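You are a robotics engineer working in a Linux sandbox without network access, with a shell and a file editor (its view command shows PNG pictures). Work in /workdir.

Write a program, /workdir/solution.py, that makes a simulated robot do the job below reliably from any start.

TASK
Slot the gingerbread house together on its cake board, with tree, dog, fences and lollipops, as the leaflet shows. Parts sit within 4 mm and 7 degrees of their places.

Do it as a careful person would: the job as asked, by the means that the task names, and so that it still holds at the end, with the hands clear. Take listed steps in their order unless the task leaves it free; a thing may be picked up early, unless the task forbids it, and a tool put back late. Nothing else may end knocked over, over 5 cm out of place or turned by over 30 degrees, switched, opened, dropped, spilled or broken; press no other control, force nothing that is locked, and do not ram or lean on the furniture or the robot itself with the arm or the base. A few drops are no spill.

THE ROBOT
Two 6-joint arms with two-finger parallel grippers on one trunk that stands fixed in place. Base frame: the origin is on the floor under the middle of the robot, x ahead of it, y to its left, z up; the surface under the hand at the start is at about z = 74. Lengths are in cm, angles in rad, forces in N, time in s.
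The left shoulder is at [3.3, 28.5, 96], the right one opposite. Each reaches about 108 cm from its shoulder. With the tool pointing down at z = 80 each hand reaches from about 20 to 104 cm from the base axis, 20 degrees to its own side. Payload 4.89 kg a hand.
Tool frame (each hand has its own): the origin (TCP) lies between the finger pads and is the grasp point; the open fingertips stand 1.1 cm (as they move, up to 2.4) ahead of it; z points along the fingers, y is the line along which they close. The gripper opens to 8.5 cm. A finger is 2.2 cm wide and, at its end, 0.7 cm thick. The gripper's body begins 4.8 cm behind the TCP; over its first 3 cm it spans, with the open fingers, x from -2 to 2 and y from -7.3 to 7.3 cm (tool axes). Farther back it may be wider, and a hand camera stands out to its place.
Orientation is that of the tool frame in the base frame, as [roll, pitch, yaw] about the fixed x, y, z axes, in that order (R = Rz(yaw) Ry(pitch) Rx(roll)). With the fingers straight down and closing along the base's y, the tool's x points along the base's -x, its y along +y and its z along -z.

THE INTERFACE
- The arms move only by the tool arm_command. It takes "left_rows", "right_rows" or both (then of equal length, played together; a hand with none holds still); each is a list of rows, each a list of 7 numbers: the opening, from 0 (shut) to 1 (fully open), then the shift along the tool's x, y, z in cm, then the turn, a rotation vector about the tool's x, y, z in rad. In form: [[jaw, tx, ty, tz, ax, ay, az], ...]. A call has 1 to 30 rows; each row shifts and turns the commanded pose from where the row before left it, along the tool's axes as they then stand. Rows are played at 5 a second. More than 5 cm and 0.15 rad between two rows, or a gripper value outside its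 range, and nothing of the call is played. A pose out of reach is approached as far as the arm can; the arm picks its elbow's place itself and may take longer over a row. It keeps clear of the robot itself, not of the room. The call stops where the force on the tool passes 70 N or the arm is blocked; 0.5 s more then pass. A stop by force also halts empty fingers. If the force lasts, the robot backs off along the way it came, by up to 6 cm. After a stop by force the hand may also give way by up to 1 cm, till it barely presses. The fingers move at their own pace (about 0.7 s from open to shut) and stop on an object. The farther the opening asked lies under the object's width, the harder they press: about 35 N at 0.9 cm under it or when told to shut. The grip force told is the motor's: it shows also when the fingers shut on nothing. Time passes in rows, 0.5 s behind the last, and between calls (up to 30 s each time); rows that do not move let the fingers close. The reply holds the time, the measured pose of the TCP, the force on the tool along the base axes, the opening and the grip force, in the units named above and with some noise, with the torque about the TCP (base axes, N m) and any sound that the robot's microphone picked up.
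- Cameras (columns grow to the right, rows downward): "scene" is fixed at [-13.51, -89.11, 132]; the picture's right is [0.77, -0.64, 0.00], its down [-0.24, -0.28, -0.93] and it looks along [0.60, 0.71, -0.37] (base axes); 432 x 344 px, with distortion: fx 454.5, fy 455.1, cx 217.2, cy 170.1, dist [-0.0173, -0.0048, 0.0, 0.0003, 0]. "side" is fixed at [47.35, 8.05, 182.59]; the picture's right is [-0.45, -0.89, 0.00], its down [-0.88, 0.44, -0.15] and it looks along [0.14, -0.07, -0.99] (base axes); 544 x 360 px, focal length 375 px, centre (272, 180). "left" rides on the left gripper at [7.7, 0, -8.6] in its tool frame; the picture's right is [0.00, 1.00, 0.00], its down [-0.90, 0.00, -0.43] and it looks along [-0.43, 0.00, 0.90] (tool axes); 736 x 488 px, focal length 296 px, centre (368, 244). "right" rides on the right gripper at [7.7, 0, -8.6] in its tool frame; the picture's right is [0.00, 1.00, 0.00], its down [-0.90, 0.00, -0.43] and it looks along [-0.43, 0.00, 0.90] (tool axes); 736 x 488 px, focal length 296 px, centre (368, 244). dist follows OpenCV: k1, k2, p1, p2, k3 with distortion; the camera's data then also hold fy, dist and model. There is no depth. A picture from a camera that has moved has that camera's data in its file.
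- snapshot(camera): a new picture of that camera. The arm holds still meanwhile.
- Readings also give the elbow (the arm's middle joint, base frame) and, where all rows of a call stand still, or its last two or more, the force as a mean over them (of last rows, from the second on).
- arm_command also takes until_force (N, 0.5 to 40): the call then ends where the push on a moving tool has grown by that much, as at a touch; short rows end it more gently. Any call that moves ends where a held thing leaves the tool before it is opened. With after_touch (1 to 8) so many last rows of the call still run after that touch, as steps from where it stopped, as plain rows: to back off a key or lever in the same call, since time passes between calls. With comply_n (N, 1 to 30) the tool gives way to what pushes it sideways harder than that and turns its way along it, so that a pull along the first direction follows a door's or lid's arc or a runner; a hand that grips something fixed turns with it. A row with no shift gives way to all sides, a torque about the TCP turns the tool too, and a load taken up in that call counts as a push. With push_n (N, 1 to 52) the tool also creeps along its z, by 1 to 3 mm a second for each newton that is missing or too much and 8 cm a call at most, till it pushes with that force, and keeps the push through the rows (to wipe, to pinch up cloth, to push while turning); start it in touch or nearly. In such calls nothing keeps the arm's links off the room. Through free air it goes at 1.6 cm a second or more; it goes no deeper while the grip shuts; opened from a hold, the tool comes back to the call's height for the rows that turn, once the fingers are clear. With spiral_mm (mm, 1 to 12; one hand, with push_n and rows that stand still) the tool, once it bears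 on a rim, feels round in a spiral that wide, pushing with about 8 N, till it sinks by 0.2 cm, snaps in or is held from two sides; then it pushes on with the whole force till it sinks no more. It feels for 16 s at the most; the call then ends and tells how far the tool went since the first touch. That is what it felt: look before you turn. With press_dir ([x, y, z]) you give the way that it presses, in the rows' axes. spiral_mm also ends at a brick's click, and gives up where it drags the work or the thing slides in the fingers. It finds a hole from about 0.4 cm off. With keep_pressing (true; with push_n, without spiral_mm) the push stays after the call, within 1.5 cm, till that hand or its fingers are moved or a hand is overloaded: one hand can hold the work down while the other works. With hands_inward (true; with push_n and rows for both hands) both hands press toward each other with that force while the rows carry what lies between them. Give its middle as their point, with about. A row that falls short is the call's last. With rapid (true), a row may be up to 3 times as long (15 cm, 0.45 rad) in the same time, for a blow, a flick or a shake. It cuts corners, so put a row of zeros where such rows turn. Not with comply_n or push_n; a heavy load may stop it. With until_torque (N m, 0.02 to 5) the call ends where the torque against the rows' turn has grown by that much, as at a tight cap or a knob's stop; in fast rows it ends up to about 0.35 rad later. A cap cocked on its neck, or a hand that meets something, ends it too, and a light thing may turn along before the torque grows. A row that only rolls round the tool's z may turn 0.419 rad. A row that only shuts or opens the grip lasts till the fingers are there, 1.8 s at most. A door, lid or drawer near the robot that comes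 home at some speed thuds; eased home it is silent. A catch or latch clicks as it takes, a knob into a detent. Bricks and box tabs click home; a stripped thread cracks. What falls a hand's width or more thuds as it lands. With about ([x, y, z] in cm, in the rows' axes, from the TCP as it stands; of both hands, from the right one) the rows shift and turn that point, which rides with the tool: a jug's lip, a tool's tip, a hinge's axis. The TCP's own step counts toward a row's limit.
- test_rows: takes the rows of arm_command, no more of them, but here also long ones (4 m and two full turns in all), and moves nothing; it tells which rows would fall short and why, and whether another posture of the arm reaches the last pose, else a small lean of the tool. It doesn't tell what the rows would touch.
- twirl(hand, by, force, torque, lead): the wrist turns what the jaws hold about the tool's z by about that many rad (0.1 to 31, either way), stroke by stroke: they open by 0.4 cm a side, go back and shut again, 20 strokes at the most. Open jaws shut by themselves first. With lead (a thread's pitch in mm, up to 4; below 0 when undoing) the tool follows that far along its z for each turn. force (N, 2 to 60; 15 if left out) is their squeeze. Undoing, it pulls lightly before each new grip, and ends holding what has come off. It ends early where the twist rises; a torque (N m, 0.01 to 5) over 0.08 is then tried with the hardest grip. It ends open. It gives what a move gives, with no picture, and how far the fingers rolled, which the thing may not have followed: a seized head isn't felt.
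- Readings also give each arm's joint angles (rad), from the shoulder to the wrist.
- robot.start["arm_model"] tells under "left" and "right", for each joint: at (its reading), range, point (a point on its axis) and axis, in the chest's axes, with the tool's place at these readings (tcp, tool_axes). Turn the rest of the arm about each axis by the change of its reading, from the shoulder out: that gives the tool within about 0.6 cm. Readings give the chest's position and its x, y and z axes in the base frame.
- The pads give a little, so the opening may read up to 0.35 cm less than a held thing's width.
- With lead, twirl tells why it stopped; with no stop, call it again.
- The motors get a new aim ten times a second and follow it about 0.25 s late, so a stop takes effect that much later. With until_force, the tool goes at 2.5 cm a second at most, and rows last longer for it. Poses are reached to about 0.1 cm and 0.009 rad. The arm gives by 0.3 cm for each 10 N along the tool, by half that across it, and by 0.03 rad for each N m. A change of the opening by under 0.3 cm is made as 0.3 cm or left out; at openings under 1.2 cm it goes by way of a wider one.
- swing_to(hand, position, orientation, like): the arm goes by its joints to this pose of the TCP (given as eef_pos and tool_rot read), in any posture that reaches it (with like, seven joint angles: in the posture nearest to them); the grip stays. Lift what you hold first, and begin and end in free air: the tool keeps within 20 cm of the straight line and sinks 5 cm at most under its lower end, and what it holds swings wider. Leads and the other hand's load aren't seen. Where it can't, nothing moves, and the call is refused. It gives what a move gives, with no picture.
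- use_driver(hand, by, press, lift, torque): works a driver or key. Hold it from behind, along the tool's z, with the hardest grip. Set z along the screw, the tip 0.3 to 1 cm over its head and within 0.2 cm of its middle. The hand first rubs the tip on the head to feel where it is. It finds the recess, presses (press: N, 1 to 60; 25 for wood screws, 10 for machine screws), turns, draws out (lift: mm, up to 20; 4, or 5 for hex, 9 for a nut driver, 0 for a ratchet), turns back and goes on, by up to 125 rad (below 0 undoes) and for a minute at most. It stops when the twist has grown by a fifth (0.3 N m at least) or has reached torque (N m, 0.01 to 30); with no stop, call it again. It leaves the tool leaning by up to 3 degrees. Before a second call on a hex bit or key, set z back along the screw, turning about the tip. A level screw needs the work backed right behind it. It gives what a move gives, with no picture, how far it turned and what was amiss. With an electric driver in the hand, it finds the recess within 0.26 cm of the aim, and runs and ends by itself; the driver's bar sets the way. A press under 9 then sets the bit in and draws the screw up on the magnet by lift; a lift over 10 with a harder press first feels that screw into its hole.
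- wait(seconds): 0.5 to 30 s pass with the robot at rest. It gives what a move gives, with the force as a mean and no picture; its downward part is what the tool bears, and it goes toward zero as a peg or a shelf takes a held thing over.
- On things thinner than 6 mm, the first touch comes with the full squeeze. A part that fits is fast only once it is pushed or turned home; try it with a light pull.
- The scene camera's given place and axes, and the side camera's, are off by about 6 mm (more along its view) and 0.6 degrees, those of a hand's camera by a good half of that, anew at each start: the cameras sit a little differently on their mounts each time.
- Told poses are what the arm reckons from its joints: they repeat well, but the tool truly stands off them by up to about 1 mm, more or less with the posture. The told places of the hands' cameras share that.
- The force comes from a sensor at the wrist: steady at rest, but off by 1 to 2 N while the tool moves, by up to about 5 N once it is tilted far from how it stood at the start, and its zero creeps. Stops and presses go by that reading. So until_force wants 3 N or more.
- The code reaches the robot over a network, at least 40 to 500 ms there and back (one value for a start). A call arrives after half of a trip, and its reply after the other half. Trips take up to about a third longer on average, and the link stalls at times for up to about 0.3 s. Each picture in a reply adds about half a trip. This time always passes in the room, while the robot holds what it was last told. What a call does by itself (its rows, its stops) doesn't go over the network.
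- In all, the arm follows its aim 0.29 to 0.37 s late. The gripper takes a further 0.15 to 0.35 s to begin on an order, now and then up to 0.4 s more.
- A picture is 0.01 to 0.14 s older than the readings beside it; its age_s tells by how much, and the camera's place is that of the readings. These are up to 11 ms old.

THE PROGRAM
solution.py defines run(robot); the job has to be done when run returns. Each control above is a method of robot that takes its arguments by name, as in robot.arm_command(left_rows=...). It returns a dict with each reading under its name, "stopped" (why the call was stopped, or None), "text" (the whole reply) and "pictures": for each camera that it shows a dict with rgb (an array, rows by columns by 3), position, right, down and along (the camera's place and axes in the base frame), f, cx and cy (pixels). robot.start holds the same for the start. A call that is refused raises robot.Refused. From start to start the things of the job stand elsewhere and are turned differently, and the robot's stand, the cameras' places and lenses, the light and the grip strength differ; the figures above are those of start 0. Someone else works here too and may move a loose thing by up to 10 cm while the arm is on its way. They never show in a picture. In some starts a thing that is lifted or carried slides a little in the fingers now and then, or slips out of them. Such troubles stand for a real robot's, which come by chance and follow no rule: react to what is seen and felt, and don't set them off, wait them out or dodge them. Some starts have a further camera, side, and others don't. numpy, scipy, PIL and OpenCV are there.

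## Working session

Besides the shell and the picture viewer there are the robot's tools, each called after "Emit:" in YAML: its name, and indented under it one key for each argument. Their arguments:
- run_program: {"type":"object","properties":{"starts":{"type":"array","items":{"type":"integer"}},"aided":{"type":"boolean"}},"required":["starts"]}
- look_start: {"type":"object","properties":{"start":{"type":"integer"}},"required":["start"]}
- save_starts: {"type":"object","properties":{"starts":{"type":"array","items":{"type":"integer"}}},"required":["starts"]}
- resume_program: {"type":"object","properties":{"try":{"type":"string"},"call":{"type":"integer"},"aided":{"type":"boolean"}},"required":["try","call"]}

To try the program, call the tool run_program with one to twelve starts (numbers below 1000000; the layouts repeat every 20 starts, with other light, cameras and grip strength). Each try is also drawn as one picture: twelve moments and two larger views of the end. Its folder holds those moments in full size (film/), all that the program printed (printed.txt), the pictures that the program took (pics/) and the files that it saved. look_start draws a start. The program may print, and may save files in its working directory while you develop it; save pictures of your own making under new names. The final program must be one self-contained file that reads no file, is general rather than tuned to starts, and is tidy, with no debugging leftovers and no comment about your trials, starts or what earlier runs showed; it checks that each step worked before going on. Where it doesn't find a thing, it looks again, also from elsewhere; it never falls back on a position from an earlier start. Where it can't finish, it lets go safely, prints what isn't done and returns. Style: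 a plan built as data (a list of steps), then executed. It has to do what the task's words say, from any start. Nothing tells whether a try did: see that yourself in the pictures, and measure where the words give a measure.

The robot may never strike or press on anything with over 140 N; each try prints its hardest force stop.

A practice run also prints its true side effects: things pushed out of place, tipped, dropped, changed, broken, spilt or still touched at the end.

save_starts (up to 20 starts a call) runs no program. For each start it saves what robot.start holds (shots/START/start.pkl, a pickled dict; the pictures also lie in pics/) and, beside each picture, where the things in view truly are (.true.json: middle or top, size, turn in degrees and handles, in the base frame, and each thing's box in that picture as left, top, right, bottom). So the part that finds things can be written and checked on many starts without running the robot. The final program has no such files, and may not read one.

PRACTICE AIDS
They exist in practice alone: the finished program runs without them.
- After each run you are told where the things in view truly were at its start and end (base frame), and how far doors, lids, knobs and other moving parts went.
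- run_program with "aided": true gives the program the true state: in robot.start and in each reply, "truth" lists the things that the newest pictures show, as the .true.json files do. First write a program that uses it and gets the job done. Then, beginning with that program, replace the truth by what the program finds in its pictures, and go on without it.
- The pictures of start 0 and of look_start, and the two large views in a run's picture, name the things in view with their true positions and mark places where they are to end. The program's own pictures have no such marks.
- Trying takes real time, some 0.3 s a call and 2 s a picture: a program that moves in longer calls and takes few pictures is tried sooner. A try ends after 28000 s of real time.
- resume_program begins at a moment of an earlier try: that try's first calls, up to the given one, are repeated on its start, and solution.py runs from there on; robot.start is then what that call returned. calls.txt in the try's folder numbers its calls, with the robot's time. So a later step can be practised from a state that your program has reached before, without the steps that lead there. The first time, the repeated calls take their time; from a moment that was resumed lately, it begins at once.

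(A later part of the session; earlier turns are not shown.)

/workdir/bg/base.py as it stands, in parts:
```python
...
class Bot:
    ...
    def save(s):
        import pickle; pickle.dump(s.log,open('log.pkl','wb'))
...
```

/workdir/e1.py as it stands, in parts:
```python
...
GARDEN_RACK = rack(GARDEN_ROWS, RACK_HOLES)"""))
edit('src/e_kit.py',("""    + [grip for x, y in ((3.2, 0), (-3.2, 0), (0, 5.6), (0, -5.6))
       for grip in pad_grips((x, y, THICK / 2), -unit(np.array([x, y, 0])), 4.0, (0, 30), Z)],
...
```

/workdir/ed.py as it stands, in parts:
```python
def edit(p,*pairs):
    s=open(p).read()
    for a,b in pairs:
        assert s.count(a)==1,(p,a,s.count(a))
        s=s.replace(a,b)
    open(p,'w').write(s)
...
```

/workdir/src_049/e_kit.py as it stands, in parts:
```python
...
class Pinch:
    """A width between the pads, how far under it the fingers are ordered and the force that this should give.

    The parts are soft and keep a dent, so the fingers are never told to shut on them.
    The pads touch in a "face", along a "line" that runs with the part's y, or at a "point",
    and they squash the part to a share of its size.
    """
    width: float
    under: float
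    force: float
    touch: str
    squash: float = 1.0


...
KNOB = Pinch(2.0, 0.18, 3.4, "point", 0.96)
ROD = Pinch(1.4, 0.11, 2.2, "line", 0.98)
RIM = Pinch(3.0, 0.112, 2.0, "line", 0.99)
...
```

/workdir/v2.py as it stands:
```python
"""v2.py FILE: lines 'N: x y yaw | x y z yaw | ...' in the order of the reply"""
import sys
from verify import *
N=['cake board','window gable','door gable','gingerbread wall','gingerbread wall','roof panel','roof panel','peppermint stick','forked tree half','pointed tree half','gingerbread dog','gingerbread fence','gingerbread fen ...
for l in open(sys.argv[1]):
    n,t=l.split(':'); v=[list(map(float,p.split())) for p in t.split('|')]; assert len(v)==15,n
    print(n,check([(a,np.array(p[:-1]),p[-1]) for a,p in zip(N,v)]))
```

View /workdir/pics/a.png

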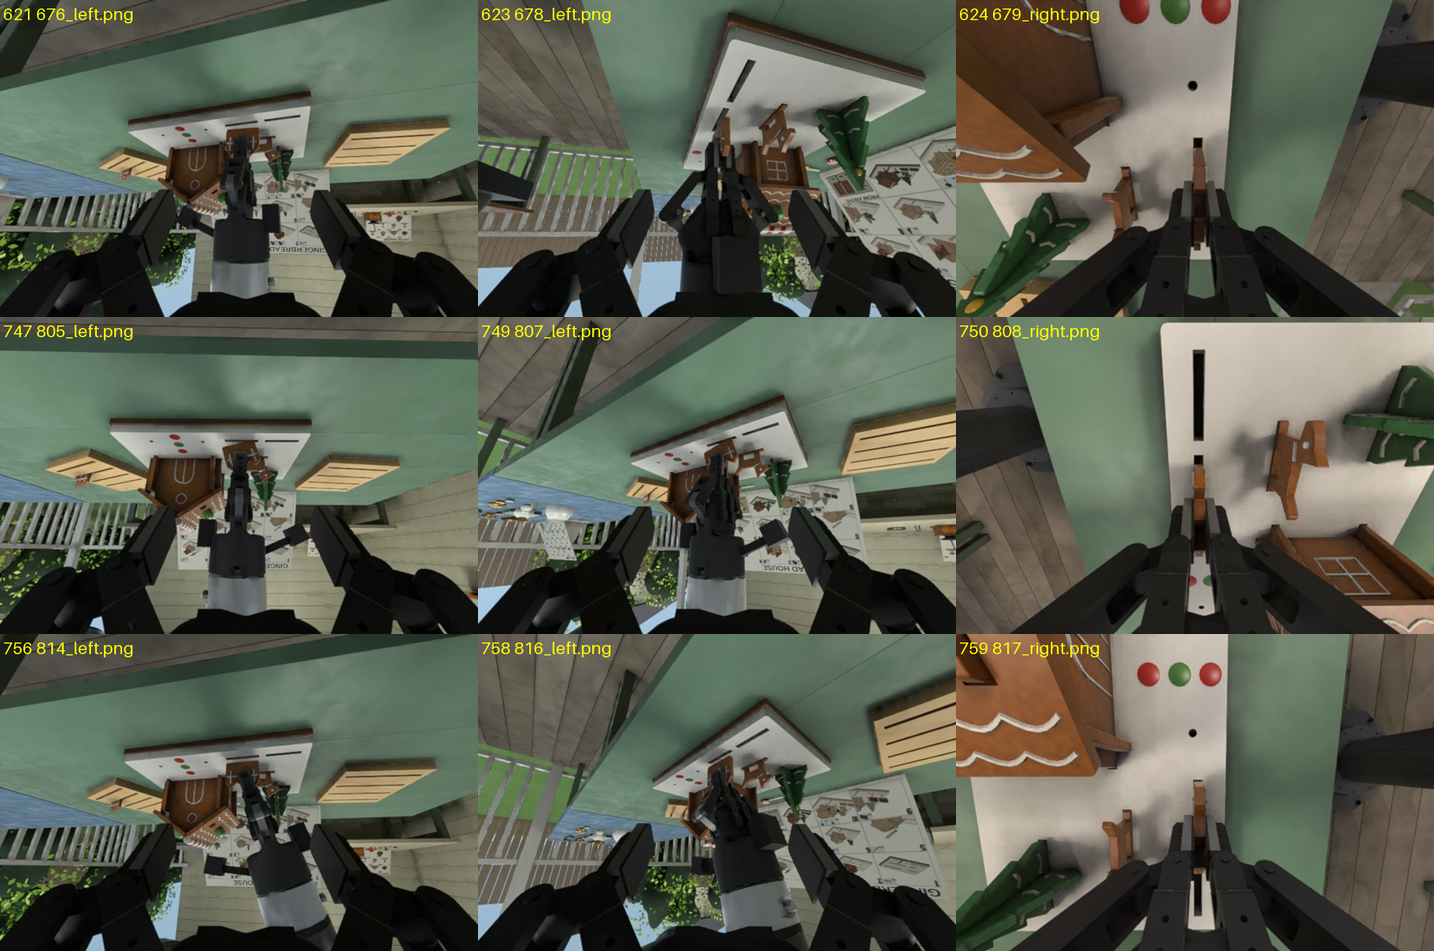

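```bash
cd /workdir; python3 - <<'EOF'
from ed import edit
edit('src/e_kit.py',
('''    and they squash the part to a share of its size.
''','''    and they squash the part to a share of its size.  A rod counts as a face, for its roll makes no difference.
'''),
('ROD = Pinch(1.4, 0.11, 2.2, "line", 0.98)','ROD = Pinch(1.4, 0.11, 2.2, "face", 0.98)'))
EOF
grep -n "\.touch" src/*.py; python3 build.py; cp solution.py solution_050.py; diff solution_049.py solution.py; awk 'length>120' solution.py | wc -l; python3 -c "import solution"
```

```text
src/e_kit.py:45:        if self.pinch.touch == "line":
src/e_kit.py:47:        rocking, rolling = {"face": (0.01, 0.01), "line": (0.015, 0.1), "point": (0.1, 0.1)}[self.pinch.touch]
1237c1237
<     and they squash the part to a share of its size.
---
>     and they squash the part to a share of its size.  A rod counts as a face, for its roll makes no difference.
1248c1248
< ROD = Pinch(1.4, 0.11, 2.2, "line", 0.98)
---
> ROD = Pinch(1.4, 0.11, 2.2, "face", 0.98)
0
```

Emit:
run_program:
  starts: [112,114,118,121,123,127,128,130,135,139]

```text
start 112: the program ran to its end; ended at 2480 s after 934 calls; force stops 0; side effects: none; picture: runs/050_start112/film.png
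truly, at the start (base frame, cm): cake board middle [79.1, -10.5, 75.3], turned 4.0 degrees; window gable middle [93.4, 23.4, 81.1], turned -87.0 degrees; door gable middle [88.4, 23.2, 81.1], turned -87.0 degrees; gingerbread wall middle [78.4, 22.6, 78.0], turned -87.0 degrees; gingerbread wall middle [83.4, 22.9, 78.0], turned -87.0 degrees; roof panel middle [65.2, 18.2, 75.3], turned 23.0 degrees; roof panel middle [61.5, -32.0, 75.3], turned -158.0 degrees; peppermint stick middle [77.2, -46.2, 74.7], turned -98.0 degrees; forked tree half middle [84.4, -31.2, 78.7], turned -88.0 degrees; pointed tree half middle [84.6, -39.0, 79.2], turned -88.0 degrees; gingerbread dog middle [80.5, -35.0, 77.8], turned -88.0 degrees; gingerbread fence middle [76.4, -31.4, 76.7], turned -88.0 degrees; gingerbread fence middle [76.6, -39.2, 76.7], turned -88.0 degrees; red lollipop middle [91.7, -35.2, 74.5], turned 171.0 degrees; yellow lollipop middle [98.2, -35.9, 74.5], turned -36.0 degrees; biscuit rack middle [80.5, -35.2, 75.0], turned -88.0 degrees
truly, at the end (base frame, cm): cake board middle [79.1, -10.5, 75.3], turned 4.0 degrees; window gable middle [84.6, -3.3, 81.8], turned 4.0 degrees; door gable middle [85.2, -11.2, 81.8], turned -176.0 degrees; gingerbread wall middle [90.5, -6.8, 80.1], turned -86.0 degrees; gingerbread wall middle [79.3, -7.7, 80.1], turned -85.0 degrees; roof panel middle [89.3, -7.0, 86.9], turned 4.0 degrees; roof panel middle [80.5, -7.7, 86.9], turned 4.0 degrees; peppermint stick middle [84.9, -7.2, 89.3], turned -176.0 degrees; forked tree half middle [68.3, -6.1, 79.4], turned 4.0 degrees; pointed tree half middle [68.2, -6.1, 81.3], turned 94.0 degrees; gingerbread dog middle [71.6, -13.2, 78.6], turned 4.0 degrees; gingerbread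 fence middle [74.7, -19.0, 77.5], turned 4.0 degrees; gingerbread fence middle [67.9, -19.5, 77.5], turned 4.0 degrees; red lollipop middle [81.3, -18.2, 78.9], turned -176.0 degrees; yellow lollipop middle [90.1, -17.5, 78.9], turned -176.0 degrees
door gable: the door gable isn't where it was
roof panel: the right hand didn't get there: stopped in row 14 (right hand): the held thing left the tool; the commanded pose is now the measured one
the roof panel has left the fingers
The gingerbread house is finished.

start 114: the program ran to its end; ended at 2144 s after 816 calls; force stops 0; side effects: none; picture: runs/050_start114/film.png
truly, at the start (base frame, cm): cake board middle [69.5, 7.3, 75.3], turned -6.0 degrees; window gable middle [83.1, 38.3, 81.1], turned -75.0 degrees; door gable middle [78.2, 37.0, 81.1], turned -75.0 degrees; gingerbread wall middle [68.6, 34.3, 78.0], turned -75.0 degrees; gingerbread wall middle [73.4, 35.6, 78.0], turned -75.0 degrees; roof panel middle [55.3, 33.7, 75.3], turned 2.0 degrees; roof panel middle [54.0, -22.5, 75.3], turned 166.0 degrees; peppermint stick middle [88.5, -36.3, 74.7], turned 146.0 degrees; forked tree half middle [76.7, -24.4, 78.7], turned -83.0 degrees; pointed tree half middle [77.7, -32.2, 79.2], turned -83.0 degrees; gingerbread dog middle [73.2, -28.6, 77.8], turned -83.0 degrees; gingerbread fence middle [68.8, -25.4, 76.7], turned -83.0 degrees; gingerbread fence middle [69.8, -33.2, 76.7], turned -83.0 degrees; red lollipop middle [90.1, -24.5, 74.5], turned -71.0 degrees; yellow lollipop middle [62.0, -36.6, 74.5], turned -11.0 degrees; biscuit rack middle [73.3, -28.8, 75.0], turned -83.0 degrees
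truly, at the end (base frame, cm): cake board middle [69.5, 7.3, 75.3], turned -6.0 degrees; window gable middle [76.2, 13.4, 81.8], turned -6.0 degrees; door gable middle [75.3, 5.5, 81.8], turned -6.0 degrees; gingerbread wall middle [70.1, 10.0, 80.1], turned -96.0 degrees; gingerbread wall middle [81.3, 8.8, 80.1], turned -96.0 degrees; roof panel middle [80.1, 8.9, 86.9], turned -6.0 degrees; roof panel middle [71.4, 9.9, 86.9], turned 174.0 degrees; peppermint stick middle [75.8, 9.5, 89.3], turned 174.0 degrees; forked tree half middle [59.6, 13.6, 79.4], turned -6.0 degrees; pointed tree half middle [59.6, 13.6, 81.3], turned 84.0 degrees; gingerbread dog middle [61.6, 5.9, 78.6], turned -6.0 degrees; gingerbread fence middle [56.9, 0.4, 77.5], turned -7.0 degrees; gingerbread fence middle [63.6, -0.2, 77.5], turned -6.0 degrees; red lollipop middle [70.2, -0.7, 78.9], turned 174.0 degrees; yellow lollipop middle [78.8, -1.5, 78.9], turned 174.0 degrees
The gingerbread house is finished.

start 118: the program ran to its end; ended at 2454 s after 964 calls; force stops 0; side effects: none; picture: runs/050_start118/film.png
truly, at the start (base frame, cm): cake board middle [58.7, 12.3, 75.3], turned 6.0 degrees; window gable middle [73.1, 36.4, 81.1], turned -100.0 degrees; door gable middle [68.2, 37.3, 81.1], turned -100.0 degrees; gingerbread wall middle [58.3, 39.1, 78.0], turned -100.0 degrees; gingerbread wall middle [63.3, 38.2, 78.0], turned -100.0 degrees; roof panel middle [48.3, 35.0, 75.3], turned -1.0 degrees; roof panel middle [45.8, -21.0, 75.3], turned -112.0 degrees; peppermint stick middle [76.3, -7.6, 74.7], turned -55.0 degrees; forked tree half middle [69.5, -16.6, 78.7], turned -90.0 degrees; pointed tree half middle [69.5, -24.4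, 79.2], turned -90.0 degrees; gingerbread dog middle [65.5, -20.3, 77.8], turned -90.0 degrees; gingerbread fence middle [61.5, -16.6, 76.7], turned -90.0 degrees; gingerbread fence middle [61.5, -24.4, 76.7], turned -90.0 degrees; red lollipop middle [64.8, -35.2, 74.5], turned -64.0 degrees; yellow lollipop middle [48.1, -9.2, 74.5], turned 155.0 degrees; biscuit rack middle [65.7, 37.8, 75.0], turned -100.0 degrees
truly, at the end (base frame, cm): cake board middle [58.7, 12.3, 75.3], turned 6.0 degrees; window gable middle [64.0, 19.6, 81.8], turned 6.0 degrees; door gable middle [64.8, 11.7, 81.8], turned -174.0 degrees; gingerbread wall middle [69.9, 16.2, 80.1], turned 96.0 degrees; gingerbread wall middle [58.8, 15.0, 80.1], turned 96.0 degrees; roof panel middle [60.0, 15.2, 86.9], turned 6.0 degrees; roof panel middle [68.7, 16.2, 86.9], turned -174.0 degrees; peppermint stick middle [64.4, 15.6, 89.3], turned 6.0 degrees; forked tree half middle [47.7, 16.4, 79.4], turned 5.0 degrees; pointed tree half middle [47.8, 16.4, 81.3], turned -84.0 degrees; gingerbread dog middle [51.3, 9.3, 78.6], turned 5.0 degrees; gingerbread fence middle [54.6, 3.6, 77.5], turned 6.0 degrees; gingerbread fence middle [47.7, 2.9, 77.5], turned 6.0 degrees; red lollipop middle [61.1, 4.8, 78.9], turned -174.0 degrees; yellow lollipop middle [69.8, 5.5, 78.9], turned -174.0 degrees
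window gable: the window gable doesn't go in
The gingerbread house is finished.

start 121: the program ran to its end; ended at 2331 s after 834 calls; force stops 0; side effects: none; picture: runs/050_start121/film.png
truly, at the start (base frame, cm): cake board middle [63.6, 2.0, 75.3], turned -84.0 degrees; window gable middle [75.5, 30.3, 81.1], turned -99.0 degrees; door gable middle [70.6, 31.0, 81.1], turned -99.0 degrees; gingerbread wall middle [60.7, 32.5, 78.0], turned -99.0 degrees; gingerbread wall middle [65.6, 31.7, 78.0], turned -99.0 degrees; roof panel middle [47.3, 36.5, 75.3], turned 54.0 degrees; roof panel middle [43.2, -25.8, 75.3], turned -179.0 degrees; peppermint stick middle [63.6, -29.2, 76.6], turned 8.0 degrees; forked tree half middle [75.0, -23.8, 78.7], turned -82.0 degrees; pointed tree half middle [76.0, -31.5, 79.2], turned -82.0 degrees; gingerbread dog middle [71.5, -28.0, 77.8], turned -82.0 degrees; gingerbread fence middle [67.0, -24.8, 76.7], turned -82.0 degrees; gingerbread fence middle [68.1, -32.6, 76.7], turned -82.0 degrees; red lollipop middle [53.3, -37.0, 74.5], turned 25.0 degrees; yellow lollipop middle [79.8, -8.8, 74.5], turned -172.0 degrees; biscuit rack middle [71.5, -28.2, 75.0], turned -82.0 degrees
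truly, at the end (base frame, cm): cake board middle [63.7, 2.0, 75.3], turned -84.0 degrees; window gable middle [71.0, -3.3, 81.8], turned 96.0 degrees; door gable middle [63.1, -4.1, 81.8], turned 96.0 degrees; gingerbread wall middle [66.5, 1.8, 80.1], turned -175.0 degrees; gingerbread wall middle [67.6, -9.4, 80.1], turned -174.0 degrees; roof panel middle [66.6, 0.6, 86.9], turned 96.0 degrees; roof panel middle [67.4, -8.1, 86.9], turned 96.0 degrees; peppermint stick middle [67.0, -3.7, 89.3], turned 96.0 degrees; forked tree half middle [67.8, 13.0, 79.4], turned 96.0 degrees; pointed tree half middle [67.8, 13.0, 81.3], turned 6.0 degrees; gingerbread dog middle [60.7, 9.5, 78.6], turned -84.0 degrees; gingerbread fence middle [55.0, 6.2, 77.5], turned 97.0 degrees; gingerbread fence middle [54.3, 12.9, 77.5], turned 96.0 degrees; red lollipop middle [56.1, -0.3, 78.9], turned 96.0 degrees; yellow lollipop middle [56.9, -9.1, 78.9], turned 96.0 degrees
yellow lollipop: the yellow lollipop has missed its hole
The gingerbread house is finished.

start 123: the program ran to its end; ended at 2268 s after 801 calls; force stops 0; side effects: none; picture: runs/050_start123/film.png
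truly, at the start (base frame, cm): cake board middle [61.8, 4.3, 75.3], turned -93.0 degrees; window gable middle [78.2, 34.6, 81.1], turned -94.0 degrees; door gable middle [73.2, 34.9, 81.1], turned -94.0 degrees; gingerbread wall middle [63.2, 35.6, 78.0], turned -94.0 degrees; gingerbread wall middle [68.2, 35.2, 78.0], turned -94.0 degrees; roof panel middle [50.8, 34.5, 75.3], turned 34.0 degrees; roof panel middle [51.6, -34.1, 75.3], turned -20.0 degrees; peppermint stick middle [69.5, -37.6, 74.7], turned 103.0 degrees; forked tree half middle [75.9, -21.3, 78.7], turned -92.0 degrees; pointed tree half middle [75.6, -29.1, 79.2], turned -92.0 degrees; gingerbread dog middle [71.8, -24.8, 77.8], turned -92.0 degrees; gingerbread fence middle [67.9, -21.0, 76.7], turned -92.0 degrees; gingerbread fence middle [67.6, -28.8, 76.7], turned -92.0 degrees; red lollipop middle [82.9, 3.1, 74.5], turned -58.0 degrees; yellow lollipop middle [85.8, -9.3, 74.5], turned 1.0 degrees; biscuit rack middle [70.7, 35.1, 75.0], turned -94.0 degrees
truly, at the end (base frame, cm): cake board middle [61.8, 4.3, 75.3], turned -93.0 degrees; window gable middle [68.3, -2.1, 81.8], turned 87.0 degrees; door gable middle [60.3, -1.7, 81.8], turned 87.0 degrees; gingerbread wall middle [64.6, 3.6, 80.1], turned 177.0 degrees; gingerbread wall middle [64.0, -7.6, 80.1], turned 177.0 degrees; roof panel middle [64.5, 2.5, 86.9], turned 87.0 degrees; roof panel middle [64.1, -6.3, 86.9], turned -93.0 degrees; peppermint stick middle [64.3, -1.9, 89.3], turned 87.0 degrees; forked tree half middle [67.5, 14.5, 79.4], turned -93.0 degrees; pointed tree half middle [67.6, 14.5, 81.3], turned 177.0 degrees; gingerbread dog middle [60.0, 12.1, 78.6], turned -93.0 degrees; gingerbread fence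 middle [53.9, 9.7, 77.5], turned -93.0 degrees; gingerbread fence middle [54.2, 16.5, 77.5], turned -93.0 degrees; red lollipop middle [53.9, 3.1, 78.9], turned 87.0 degrees; yellow lollipop middle [53.5, -5.8, 78.9], turned 87.0 degrees
The gingerbread house is finished.

start 127: the program ran to its end; ended at 2273 s after 898 calls; force stops 0; side effects: none; picture: runs/050_start127/film.png
truly, at the start (base frame, cm): cake board middle [75.5, 6.7, 75.3], turned -89.0 degrees; window gable middle [89.6, 41.4, 81.1], turned -74.0 degrees; door gable middle [84.8, 40.0, 81.1], turned -74.0 degrees; gingerbread wall middle [75.1, 37.3, 78.0], turned -74.0 degrees; gingerbread wall middle [79.9, 38.7, 78.0], turned -74.0 degrees; roof panel middle [58.7, 39.7, 75.3], turned -126.0 degrees; roof panel middle [56.5, -17.5, 75.3], turned -105.0 degrees; peppermint stick middle [62.6, -30.1, 74.7], turned -3.0 degrees; forked tree half middle [79.5, -16.6, 78.7], turned -90.0 degrees; pointed tree half middle [79.5, -24.4, 79.2], turned -90.0 degrees; gingerbread dog middle [75.5, -20.3, 77.8], turned -90.0 degrees; gingerbread fence middle [71.5, -16.6, 76.7], turned -90.0 degrees; gingerbread fence middle [71.5, -24.4, 76.7], turned -90.0 degrees; red lollipop middle [92.4, -29.6, 74.5], turned -132.0 degrees; yellow lollipop middle [94.0, -17.6, 74.5], turned 111.0 degrees; biscuit rack middle [82.4, 39.4, 75.0], turned -74.0 degrees
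truly, at the end (base frame, cm): cake board middle [75.5, 6.6, 75.3], turned -89.0 degrees; window gable middle [82.4, 0.7, 81.8], turned -89.0 degrees; door gable middle [74.5, 0.5, 81.8], turned -89.0 degrees; gingerbread wall middle [78.4, 6.1, 80.1], turned 1.0 degrees; gingerbread wall middle [78.6, -5.0, 80.1], turned 1.0 degrees; roof panel middle [78.4, 5.0, 86.9], turned -89.0 degrees; roof panel middle [78.5, -3.8, 86.9], turned -89.0 degrees; peppermint stick middle [78.3, 0.6, 89.3], turned 91.0 degrees; forked tree half middle [80.7, 17.2, 79.4], turned 91.0 degrees; pointed tree half middle [80.7, 17.1, 81.3], turned -179.0 degrees; gingerbread dog middle [73.2, 14.2, 78.6], turned -89.0 degrees; gingerbread fence middle [67.3, 11.5, 77.5], turned -89.0 degrees; gingerbread fence middle [67.1, 18.3, 77.5], turned -89.0 degrees; red lollipop middle [67.8, 4.9, 78.9], turned 90.0 degrees; yellow lollipop middle [67.9, -4.0, 78.9], turned 91.0 degrees
peppermint stick: the right hand didn't get hold of the peppermint stick
The gingerbread house is finished.

start 128: the program ran to its end; ended at 2376 s after 855 calls; force stops 0; side effects: none; picture: runs/050_start128/film.png
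truly, at the start (base frame, cm): cake board middle [65.5, 0.8, 75.3], turned 18.0 degrees; window gable middle [74.0, 28.1, 81.1], turned -115.0 degrees; door gable middle [69.4, 30.2, 81.1], turned -115.0 degrees; gingerbread wall middle [60.4, 34.4, 78.0], turned -115.0 degrees; gingerbread wall middle [64.9, 32.3, 78.0], turned -115.0 degrees; roof panel middle [46.8, 30.0, 75.3], turned -14.0 degrees; roof panel middle [43.3, -22.8, 75.3], turned 1.0 degrees; peppermint stick middle [73.5, -34.7, 76.3], turned 90.0 degrees; forked tree half middle [66.1, -29.6, 78.7], turned -89.0 degrees; pointed tree half middle [66.3, -37.4, 79.2], turned -89.0 degrees; gingerbread dog middle [62.2, -33.3, 77.8], turned -89.0 degrees; gingerbread fence middle [58.1, -29.7, 76.7], turned -89.0 degrees; gingerbread fence middle [58.3, -37.5, 76.7], turned -89.0 degrees; red lollipop middle [45.7, -34.3, 74.5], turned -67.0 degrees; yellow lollipop middle [78.0, -23.4, 74.5], turned -33.0 degrees; biscuit rack middle [67.2, 31.2, 75.0], turned -115.0 degrees
truly, at the end (base frame, cm): cake board middle [65.5, 0.8, 75.3], turned 18.0 degrees; window gable middle [69.2, 9.2, 81.8], turned -162.0 degrees; door gable middle [71.6, 1.6, 81.8], turned -162.0 degrees; gingerbread wall middle [65.0, 3.7, 80.1], turned 108.0 degrees; gingerbread wall middle [75.6, 7.0, 80.1], turned 108.0 degrees; roof panel middle [66.2, 4.0, 86.9], turned 18.0 degrees; roof panel middle [74.6, 6.7, 86.9], turned 18.0 degrees; peppermint stick middle [70.4, 5.4, 89.3], turned -162.0 degrees; forked tree half middle [53.9, 2.6, 79.4], turned 18.0 degrees; pointed tree half middle [53.9, 2.6, 81.3], turned 108.0 degrees; gingerbread dog middle [58.8, -3.6, 78.6], turned 18.0 degrees; gingerbread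 fence middle [56.7, -10.6, 77.5], turned 18.0 degrees; gingerbread fence middle [63.2, -8.5, 77.5], turned 18.0 degrees; red lollipop middle [69.3, -6.3, 78.9], turned -162.0 degrees; yellow lollipop middle [77.6, -3.4, 78.9], turned -162.0 degrees
The gingerbread house is finished.

start 130: the program ran to its end; ended at 2726 s after 962 calls; force stops 0; side effects: none; picture: runs/050_start130/film.png
truly, at the start (base frame, cm): cake board middle [69.3, 3.3, 75.3], turned 91.0 degrees; window gable middle [91.7, 33.4, 81.1], turned -106.0 degrees; door gable middle [86.9, 34.8, 81.1], turned -106.0 degrees; gingerbread wall middle [77.3, 37.6, 78.0], turned -106.0 degrees; gingerbread wall middle [82.1, 36.2, 78.0], turned -106.0 degrees; roof panel middle [63.4, 37.5, 75.3], turned -162.0 degrees; roof panel middle [61.9, -25.1, 75.3], turned -10.0 degrees; peppermint stick middle [97.8, -32.3, 74.7], turned 111.0 degrees; forked tree half middle [83.3, -20.4, 78.7], turned -83.0 degrees; pointed tree half middle [84.3, -28.2, 79.2], turned -83.0 degrees; gingerbread dog middle [79.8, -24.6, 77.8], turned -83.0 degrees; gingerbread fence middle [75.4, -21.4, 76.7], turned -83.0 degrees; gingerbread fence middle [76.4, -29.2, 76.7], turned -83.0 degrees; red lollipop middle [100.3, -17.0, 74.5], turned -164.0 degrees; yellow lollipop middle [87.1, -8.6, 74.5], turned -34.0 degrees; biscuit rack middle [79.8, -24.8, 75.0], turned -83.0 degrees
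truly, at the end (base frame, cm): cake board middle [69.4, 3.3, 75.3], turned 91.0 degrees; window gable middle [62.4, 9.1, 81.8], turned 91.0 degrees; door gable middle [70.4, 9.3, 81.8], turned 91.0 degrees; gingerbread wall middle [66.6, 3.5, 80.1], turned -179.0 degrees; gingerbread wall middle [66.2, 14.7, 80.1], turned -179.0 degrees; roof panel middle [66.2, 13.6, 86.9], turned -89.0 degrees; roof panel middle [66.4, 4.8, 86.9], turned -89.0 degrees; peppermint stick middle [66.4, 9.2, 89.3], turned 91.0 degrees; forked tree half middle [64.4, -7.4, 79.4], turned 91.0 degrees; pointed tree half middle [64.4, -7.5, 81.3], turned 1.0 degrees; gingerbread dog middle [71.7, -4.4, 78.6], turned 92.0 degrees; gingerbread fence middle [77.7, -1.5, 77.5], turned 91.0 degrees; gingerbread fence middle [77.8, -8.3, 77.5], turned 91.0 degrees; red lollipop middle [77.1, 5.0, 78.9], turned 91.0 degrees; yellow lollipop middle [77.0, 13.7, 78.9], turned -90.0 degrees
The gingerbread house is finished.

start 135: the program ran to its end; ended at 2271 s after 865 calls; force stops 0; side effects: none; picture: runs/050_start135/film.png
truly, at the start (base frame, cm): cake board middle [66.5, 3.8, 75.3], turned -88.0 degrees; window gable middle [76.1, 33.6, 81.1], turned -105.0 degrees; door gable middle [71.3, 34.9, 81.1], turned -105.0 degrees; gingerbread wall middle [61.6, 37.4, 78.0], turned -105.0 degrees; gingerbread wall middle [66.4, 36.2, 78.0], turned -105.0 degrees; roof panel middle [50.7, 31.0, 75.3], turned 177.0 degrees; roof panel middle [50.3, -24.7, 75.3], turned 173.0 degrees; peppermint stick middle [66.9, -28.3, 76.6], turned 1.0 degrees; forked tree half middle [78.8, -24.2, 78.7], turned -89.0 degrees; pointed tree half middle [79.0, -32.0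, 79.2], turned -89.0 degrees; gingerbread dog middle [74.9, -28.0, 77.8], turned -89.0 degrees; gingerbread fence middle [70.8, -24.4, 76.7], turned -89.0 degrees; gingerbread fence middle [71.0, -32.2, 76.7], turned -89.0 degrees; red lollipop middle [59.8, -16.9, 74.5], turned -37.0 degrees; yellow lollipop middle [58.9, -32.7, 74.5], turned -156.0 degrees; biscuit rack middle [74.9, -28.2, 75.0], turned -89.0 degrees
truly, at the end (base frame, cm): cake board middle [66.5, 3.8, 75.3], turned -88.0 degrees; window gable middle [73.6, -2.0, 81.8], turned 92.0 degrees; door gable middle [65.6, -2.3, 81.8], turned 92.0 degrees; gingerbread wall middle [69.3, 3.4, 80.1], turned -178.0 degrees; gingerbread wall middle [69.8, -7.8, 80.1], turned -178.0 degrees; roof panel middle [69.6, -6.5, 86.9], turned 92.0 degrees; roof panel middle [69.3, 2.3, 86.9], turned -88.0 degrees; peppermint stick middle [69.5, -2.1, 89.3], turned 92.0 degrees; forked tree half middle [71.3, 14.4, 79.4], turned -87.0 degrees; pointed tree half middle [71.4, 14.5, 81.3], turned 3.0 degrees; gingerbread dog middle [64.1, 11.4, 78.6], turned -88.0 degrees; gingerbread fence middle [58.1, 8.5, 77.5], turned -87.0 degrees; gingerbread fence middle [57.9, 15.3, 77.5], turned 93.0 degrees; red lollipop middle [58.8, 1.9, 78.9], turned 92.0 degrees; yellow lollipop middle [59.2, -6.8, 78.9], turned 92.0 degrees
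red lollipop: the red lollipop isn't where it was
The gingerbread house is finished.

start 139: the program ran to its end; ended at 2318 s after 851 calls; force stops 0; side effects: none; picture: runs/050_start139/film.png
truly, at the start (base frame, cm): cake board middle [70.2, 8.0, 75.3], turned -161.0 degrees; window gable middle [84.6, 33.9, 81.1], turned -122.0 degrees; door gable middle [80.3, 36.5, 81.1], turned -122.0 degrees; gingerbread wall middle [71.8, 41.7, 78.0], turned -122.0 degrees; gingerbread wall middle [76.0, 39.1, 78.0], turned -122.0 degrees; roof panel middle [57.1, 39.4, 75.3], turned -17.0 degrees; roof panel middle [58.3, -30.4, 75.3], turned -3.0 degrees; peppermint stick middle [88.8, -28.1, 74.7], turned 138.0 degrees; forked tree half middle [79.5, -16.6, 78.7], turned -90.0 degrees; pointed tree half middle [79.5, -24.4, 79.2], turned -90.0 degrees; gingerbread dog middle [75.5, -20.3, 77.8], turned -90.0 degrees; gingerbread fence middle [71.5, -16.6, 76.7], turned -90.0 degrees; gingerbread fence middle [71.5, -24.4, 76.7], turned -90.0 degrees; red lollipop middle [89.6, -18.2, 74.5], turned 96.0 degrees; yellow lollipop middle [77.0, -35.0, 74.5], turned -18.0 degrees; biscuit rack middle [75.5, -20.5, 75.0], turned -90.0 degrees
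truly, at the end (base frame, cm): cake board middle [70.2, 8.0, 75.3], turned -161.0 degrees; window gable middle [66.7, -0.4, 81.8], turned -161.0 degrees; door gable middle [64.2, 7.2, 81.8], turned -161.0 degrees; gingerbread wall middle [70.7, 5.2, 80.1], turned 109.0 degrees; gingerbread wall middle [60.1, 1.6, 80.1], turned 109.0 degrees; roof panel middle [69.6, 4.8, 86.9], turned -161.0 degrees; roof panel middle [61.3, 2.0, 86.9], turned 19.0 degrees; peppermint stick middle [65.4, 3.5, 89.3], turned -161.0 degrees; forked tree half middle [81.7, 6.5, 79.4], turned -161.0 degrees; pointed tree half middle [81.7, 6.6, 81.3], turned 109.0 degrees; gingerbread dog middle [76.8, 12.6, 78.6], turned -161.0 degrees; gingerbread fence middle [78.7, 19.5, 77.5], turned 18.0 degrees; gingerbread fence middle [72.3, 17.4, 77.5], turned -162.0 degrees; red lollipop middle [66.1, 14.8, 78.9], turned 19.0 degrees; yellow lollipop middle [57.8, 12.2, 78.9], turned 19.0 degrees
The gingerbread house is finished.
```

```bash
cd /workdir; cat > e050.txt <<'EOF'
112: 79.1 -10.5 4|84.6 -3.3 81.8 4|85.2 -11.2 81.8 -176|90.5 -6.8 80.1 -86|79.3 -7.7 80.1 -85|89.3 -7.0 86.9 4|80.5 -7.7 86.9 4|84.9 -7.2 89.3 -176|68.3 -6.1 79.4 4|68.2 -6.1 81.3 94|71.6 -13.2 78.6 4|74.7 -19.0 77.5 4|67.9 -19.5 77.5 4|81.3 -18.2 78.9 -176|90.1 -17.5 78.9 -176
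114: 69.5 7.3 -6|76.2 13.4 81.8 -6|75.3 5.5 81.8 -6|70.1 10.0 80.1 -96|81.3 8.8 80.1 -96|80.1 8.9 86.9 -6|71.4 9.9 86.9 174|75.8 9.5 89.3 174|59.6 13.6 79.4 -6|59.6 13.6 81.3 84|61.6 5.9 78.6 -6|56.9 0.4 77.5 -7|63.6 -0.2 77.5 -6|70.2 -0.7 78.9 174|78.8 -1.5 78.9 174
118: 58.7 12.3 6|64.0 19.6 81.8 6|64.8 11.7 81.8 -174|69.9 16.2 80.1 96|58.8 15.0 80.1 96|60.0 15.2 86.9 6|68.7 16.2 86.9 -174|64.4 15.6 89.3 6|47.7 16.4 79.4 5|47.8 16.4 81.3 -84|51.3 9.3 78.6 5|54.6 3.6 77.5 6|47.7 2.9 77.5 6|61.1 4.8 78.9 -174|69.8 5.5 78.9 -174
121: 63.7 2.0 -84|71.0 -3.3 81.8 96|63.1 -4.1 81.8 96|66.5 1.8 80.1 -175|67.6 -9.4 80.1 -174|66.6 0.6 86.9 96|67.4 -8.1 86.9 96|67.0 -3.7 89.3 96|67.8 13.0 79.4 96|67.8 13.0 81.3 6|60.7 9.5 78.6 -84|55.0 6.2 77.5 97|54.3 12.9 77.5 96|56.1 -0.3 78.9 96|56.9 -9.1 78.9 96
123: 61.8 4.3 -93|68.3 -2.1 81.8 87|60.3 -1.7 81.8 87|64.6 3.6 80.1 177|64.0 -7.6 80.1 177|64.5 2.5 86.9 87|64.1 -6.3 86.9 -93|64.3 -1.9 89.3 87|67.5 14.5 79.4 -93|67.6 14.5 81.3 177|60.0 12.1 78.6 -93|53.9 9.7 77.5 -93|54.2 16.5 77.5 -93|53.9 3.1 78.9 87|53.5 -5.8 78.9 87
127: 75.5 6.6 -89|82.4 0.7 81.8 -89|74.5 0.5 81.8 -89|78.4 6.1 80.1 1|78.6 -5.0 80.1 1|78.4 5.0 86.9 -89|78.5 -3.8 86.9 -89|78.3 0.6 89.3 91|80.7 17.2 79.4 91|80.7 17.1 81.3 -179|73.2 14.2 78.6 -89|67.3 11.5 77.5 -89|67.1 18.3 77.5 -89|67.8 4.9 78.9 90|67.9 -4.0 78.9 91
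128: 65.5 0.8 18|69.2 9.2 81.8 -162|71.6 1.6 81.8 -162|65.0 3.7 80.1 108|75.6 7.0 80.1 108|66.2 4.0 86.9 18|74.6 6.7 86.9 18|70.4 5.4 89.3 -162|53.9 2.6 79.4 18|53.9 2.6 81.3 108|58.8 -3.6 78.6 18|56.7 -10.6 77.5 18|63.2 -8.5 77.5 18|69.3 -6.3 78.9 -162|77.6 -3.4 78.9 -162
130: 69.4 3.3 91|62.4 9.1 81.8 91|70.4 9.3 81.8 91|66.6 3.5 80.1 -179|66.2 14.7 80.1 -179|66.2 13.6 86.9 -89|66.4 4.8 86.9 -89|66.4 9.2 89.3 91|64.4 -7.4 79.4 91|64.4 -7.5 81.3 1|71.7 -4.4 78.6 92|77.7 -1.5 77.5 91|77.8 -8.3 77.5 91|77.1 5.0 78.9 91|77.0 13.7 78.9 -90
135: 66.5 3.8 -88|73.6 -2.0 81.8 92|65.6 -2.3 81.8 92|69.3 3.4 80.1 -178|69.8 -7.8 80.1 -178|69.6 -6.5 86.9 92|69.3 2.3 86.9 -88|69.5 -2.1 89.3 92|71.3 14.4 79.4 -87|71.4 14.5 81.3 3|64.1 11.4 78.6 -88|58.1 8.5 77.5 -87|57.9 15.3 77.5 93|58.8 1.9 78.9 92|59.2 -6.8 78.9 92
139: 70.2 8.0 -161|66.7 -0.4 81.8 -161|64.2 7.2 81.8 -161|70.7 5.2 80.1 109|60.1 1.6 80.1 109|69.6 4.8 86.9 -161|61.3 2.0 86.9 19|65.4 3.5 89.3 -161|81.7 6.5 79.4 -161|81.7 6.6 81.3 109|76.8 12.6 78.6 -161|78.7 19.5 77.5 18|72.3 17.4 77.5 -162|66.1 14.8 78.9 19|57.8 12.2 78.9 19
EOF
OMP_NUM_THREADS=1 python3 v2.py e050.txt; cmp solution.py solution_050.py && cmp solution.py runs/050_start139/solution.py && echo "solution.py is the tested file"; grep -n "#" solution.py | cut -c1-110; grep -n "print(" solution.py; grep -n -i "open(\|pickle\|truth\|debug" solution.py; rm -f pics/a.png; python3 - <<'EOF'
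from PIL import Image
ims=[Image.open(f'runs/050_start{s}/film.png').convert('RGB') for s in (112,114,118,121,123,127,128,130,135,139)]
W=Image.new('RGB',(5*380,2*300))
for k,im in enumerate(ims): W.paste(im.crop((994,400,1246,600)).resize((380,300)),(k%5*380,k//5*300))
W.save('pics/a.png')
EOF
```

```text
112 worst 1.2 mm (roof panel), 1 deg (wall)
114 worst 2.3 mm (yellow lollipop), 1 deg (fence)
118 worst 1.4 mm (yellow lollipop), 1 deg (forked tree half)
121 worst 2.0 mm (roof panel), 1 deg (wall)
123 worst 1.7 mm (wall), 0 deg (door gable)
127 worst 2.0 mm (pointed tree half), 1 deg (red lollipop)
128 worst 2.2 mm (red lollipop), 0 deg (door gable)
130 worst 2.5 mm (wall), 1 deg (dog)
135 worst 1.5 mm (yellow lollipop), 1 deg (forked tree half)
139 worst 2.1 mm (yellow lollipop), 1 deg (fence)
solution.py is the tested file
18:# ------------------------------------------------------------------ poses
111:# ----------------------------------------------------------------- solids
289:# ------------------------------------------------- the kit and the gripper
408:# --------------------------------------------------------------- pictures
410:# For each tone, boxes of hue (degrees), saturation and brightness as a multiple of the table's.
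801:# ----------------------------------------------------------------- motion
925:    # readings
960:    # commands
1020:    # clearances
1081:    # paths
1225:# ---------------------------------------------------- the parts and grips
1417:# --------------------------------------------------------- finding things
1461:    # taking pictures
1513:    # fitting
1659:    # the first survey
1727:    # keeping track
1822:# ----------------------------------------------------- choosing the grips
2152:# --------------------------------------------------------------- building
2235:    # gripping
2329:    # setting down and setting in
2466:    # checking
2499:    # mishaps
2548:# --------------------------------------------------------------- the plan
2210:                print(f"{step.part}: {trouble}")
2497:                    print(trouble)
2509:                    print(f"the {part.name} has left the fingers")
2584:        print(f"Stopping: {trouble}")
2587:    print("Not done: " + ", ".join(undone) if undone else "The gingerbread house is finished.")
```

View /workdir/pics/a.png

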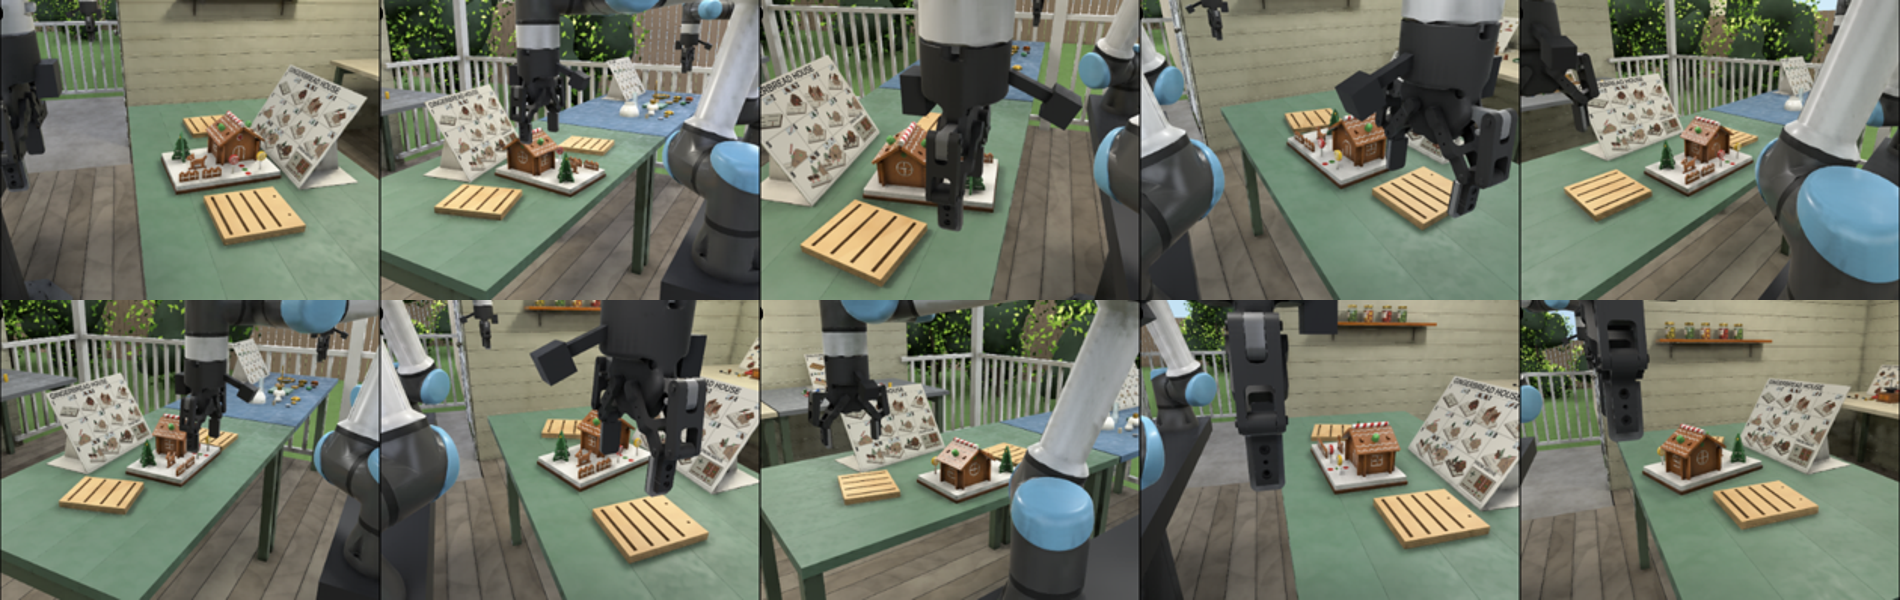

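View /workdir/runs/050_start112/film.png

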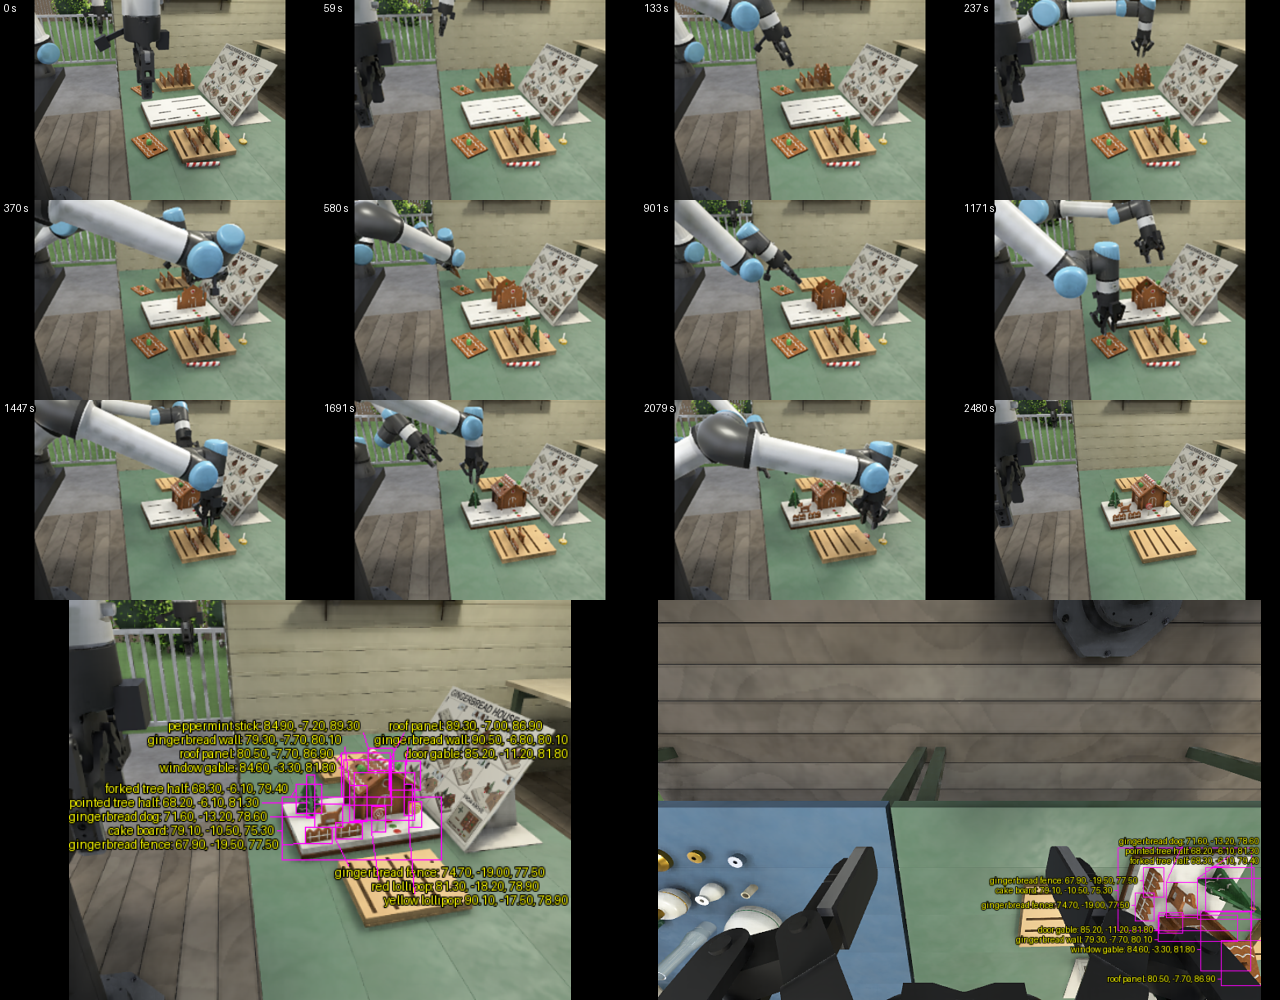

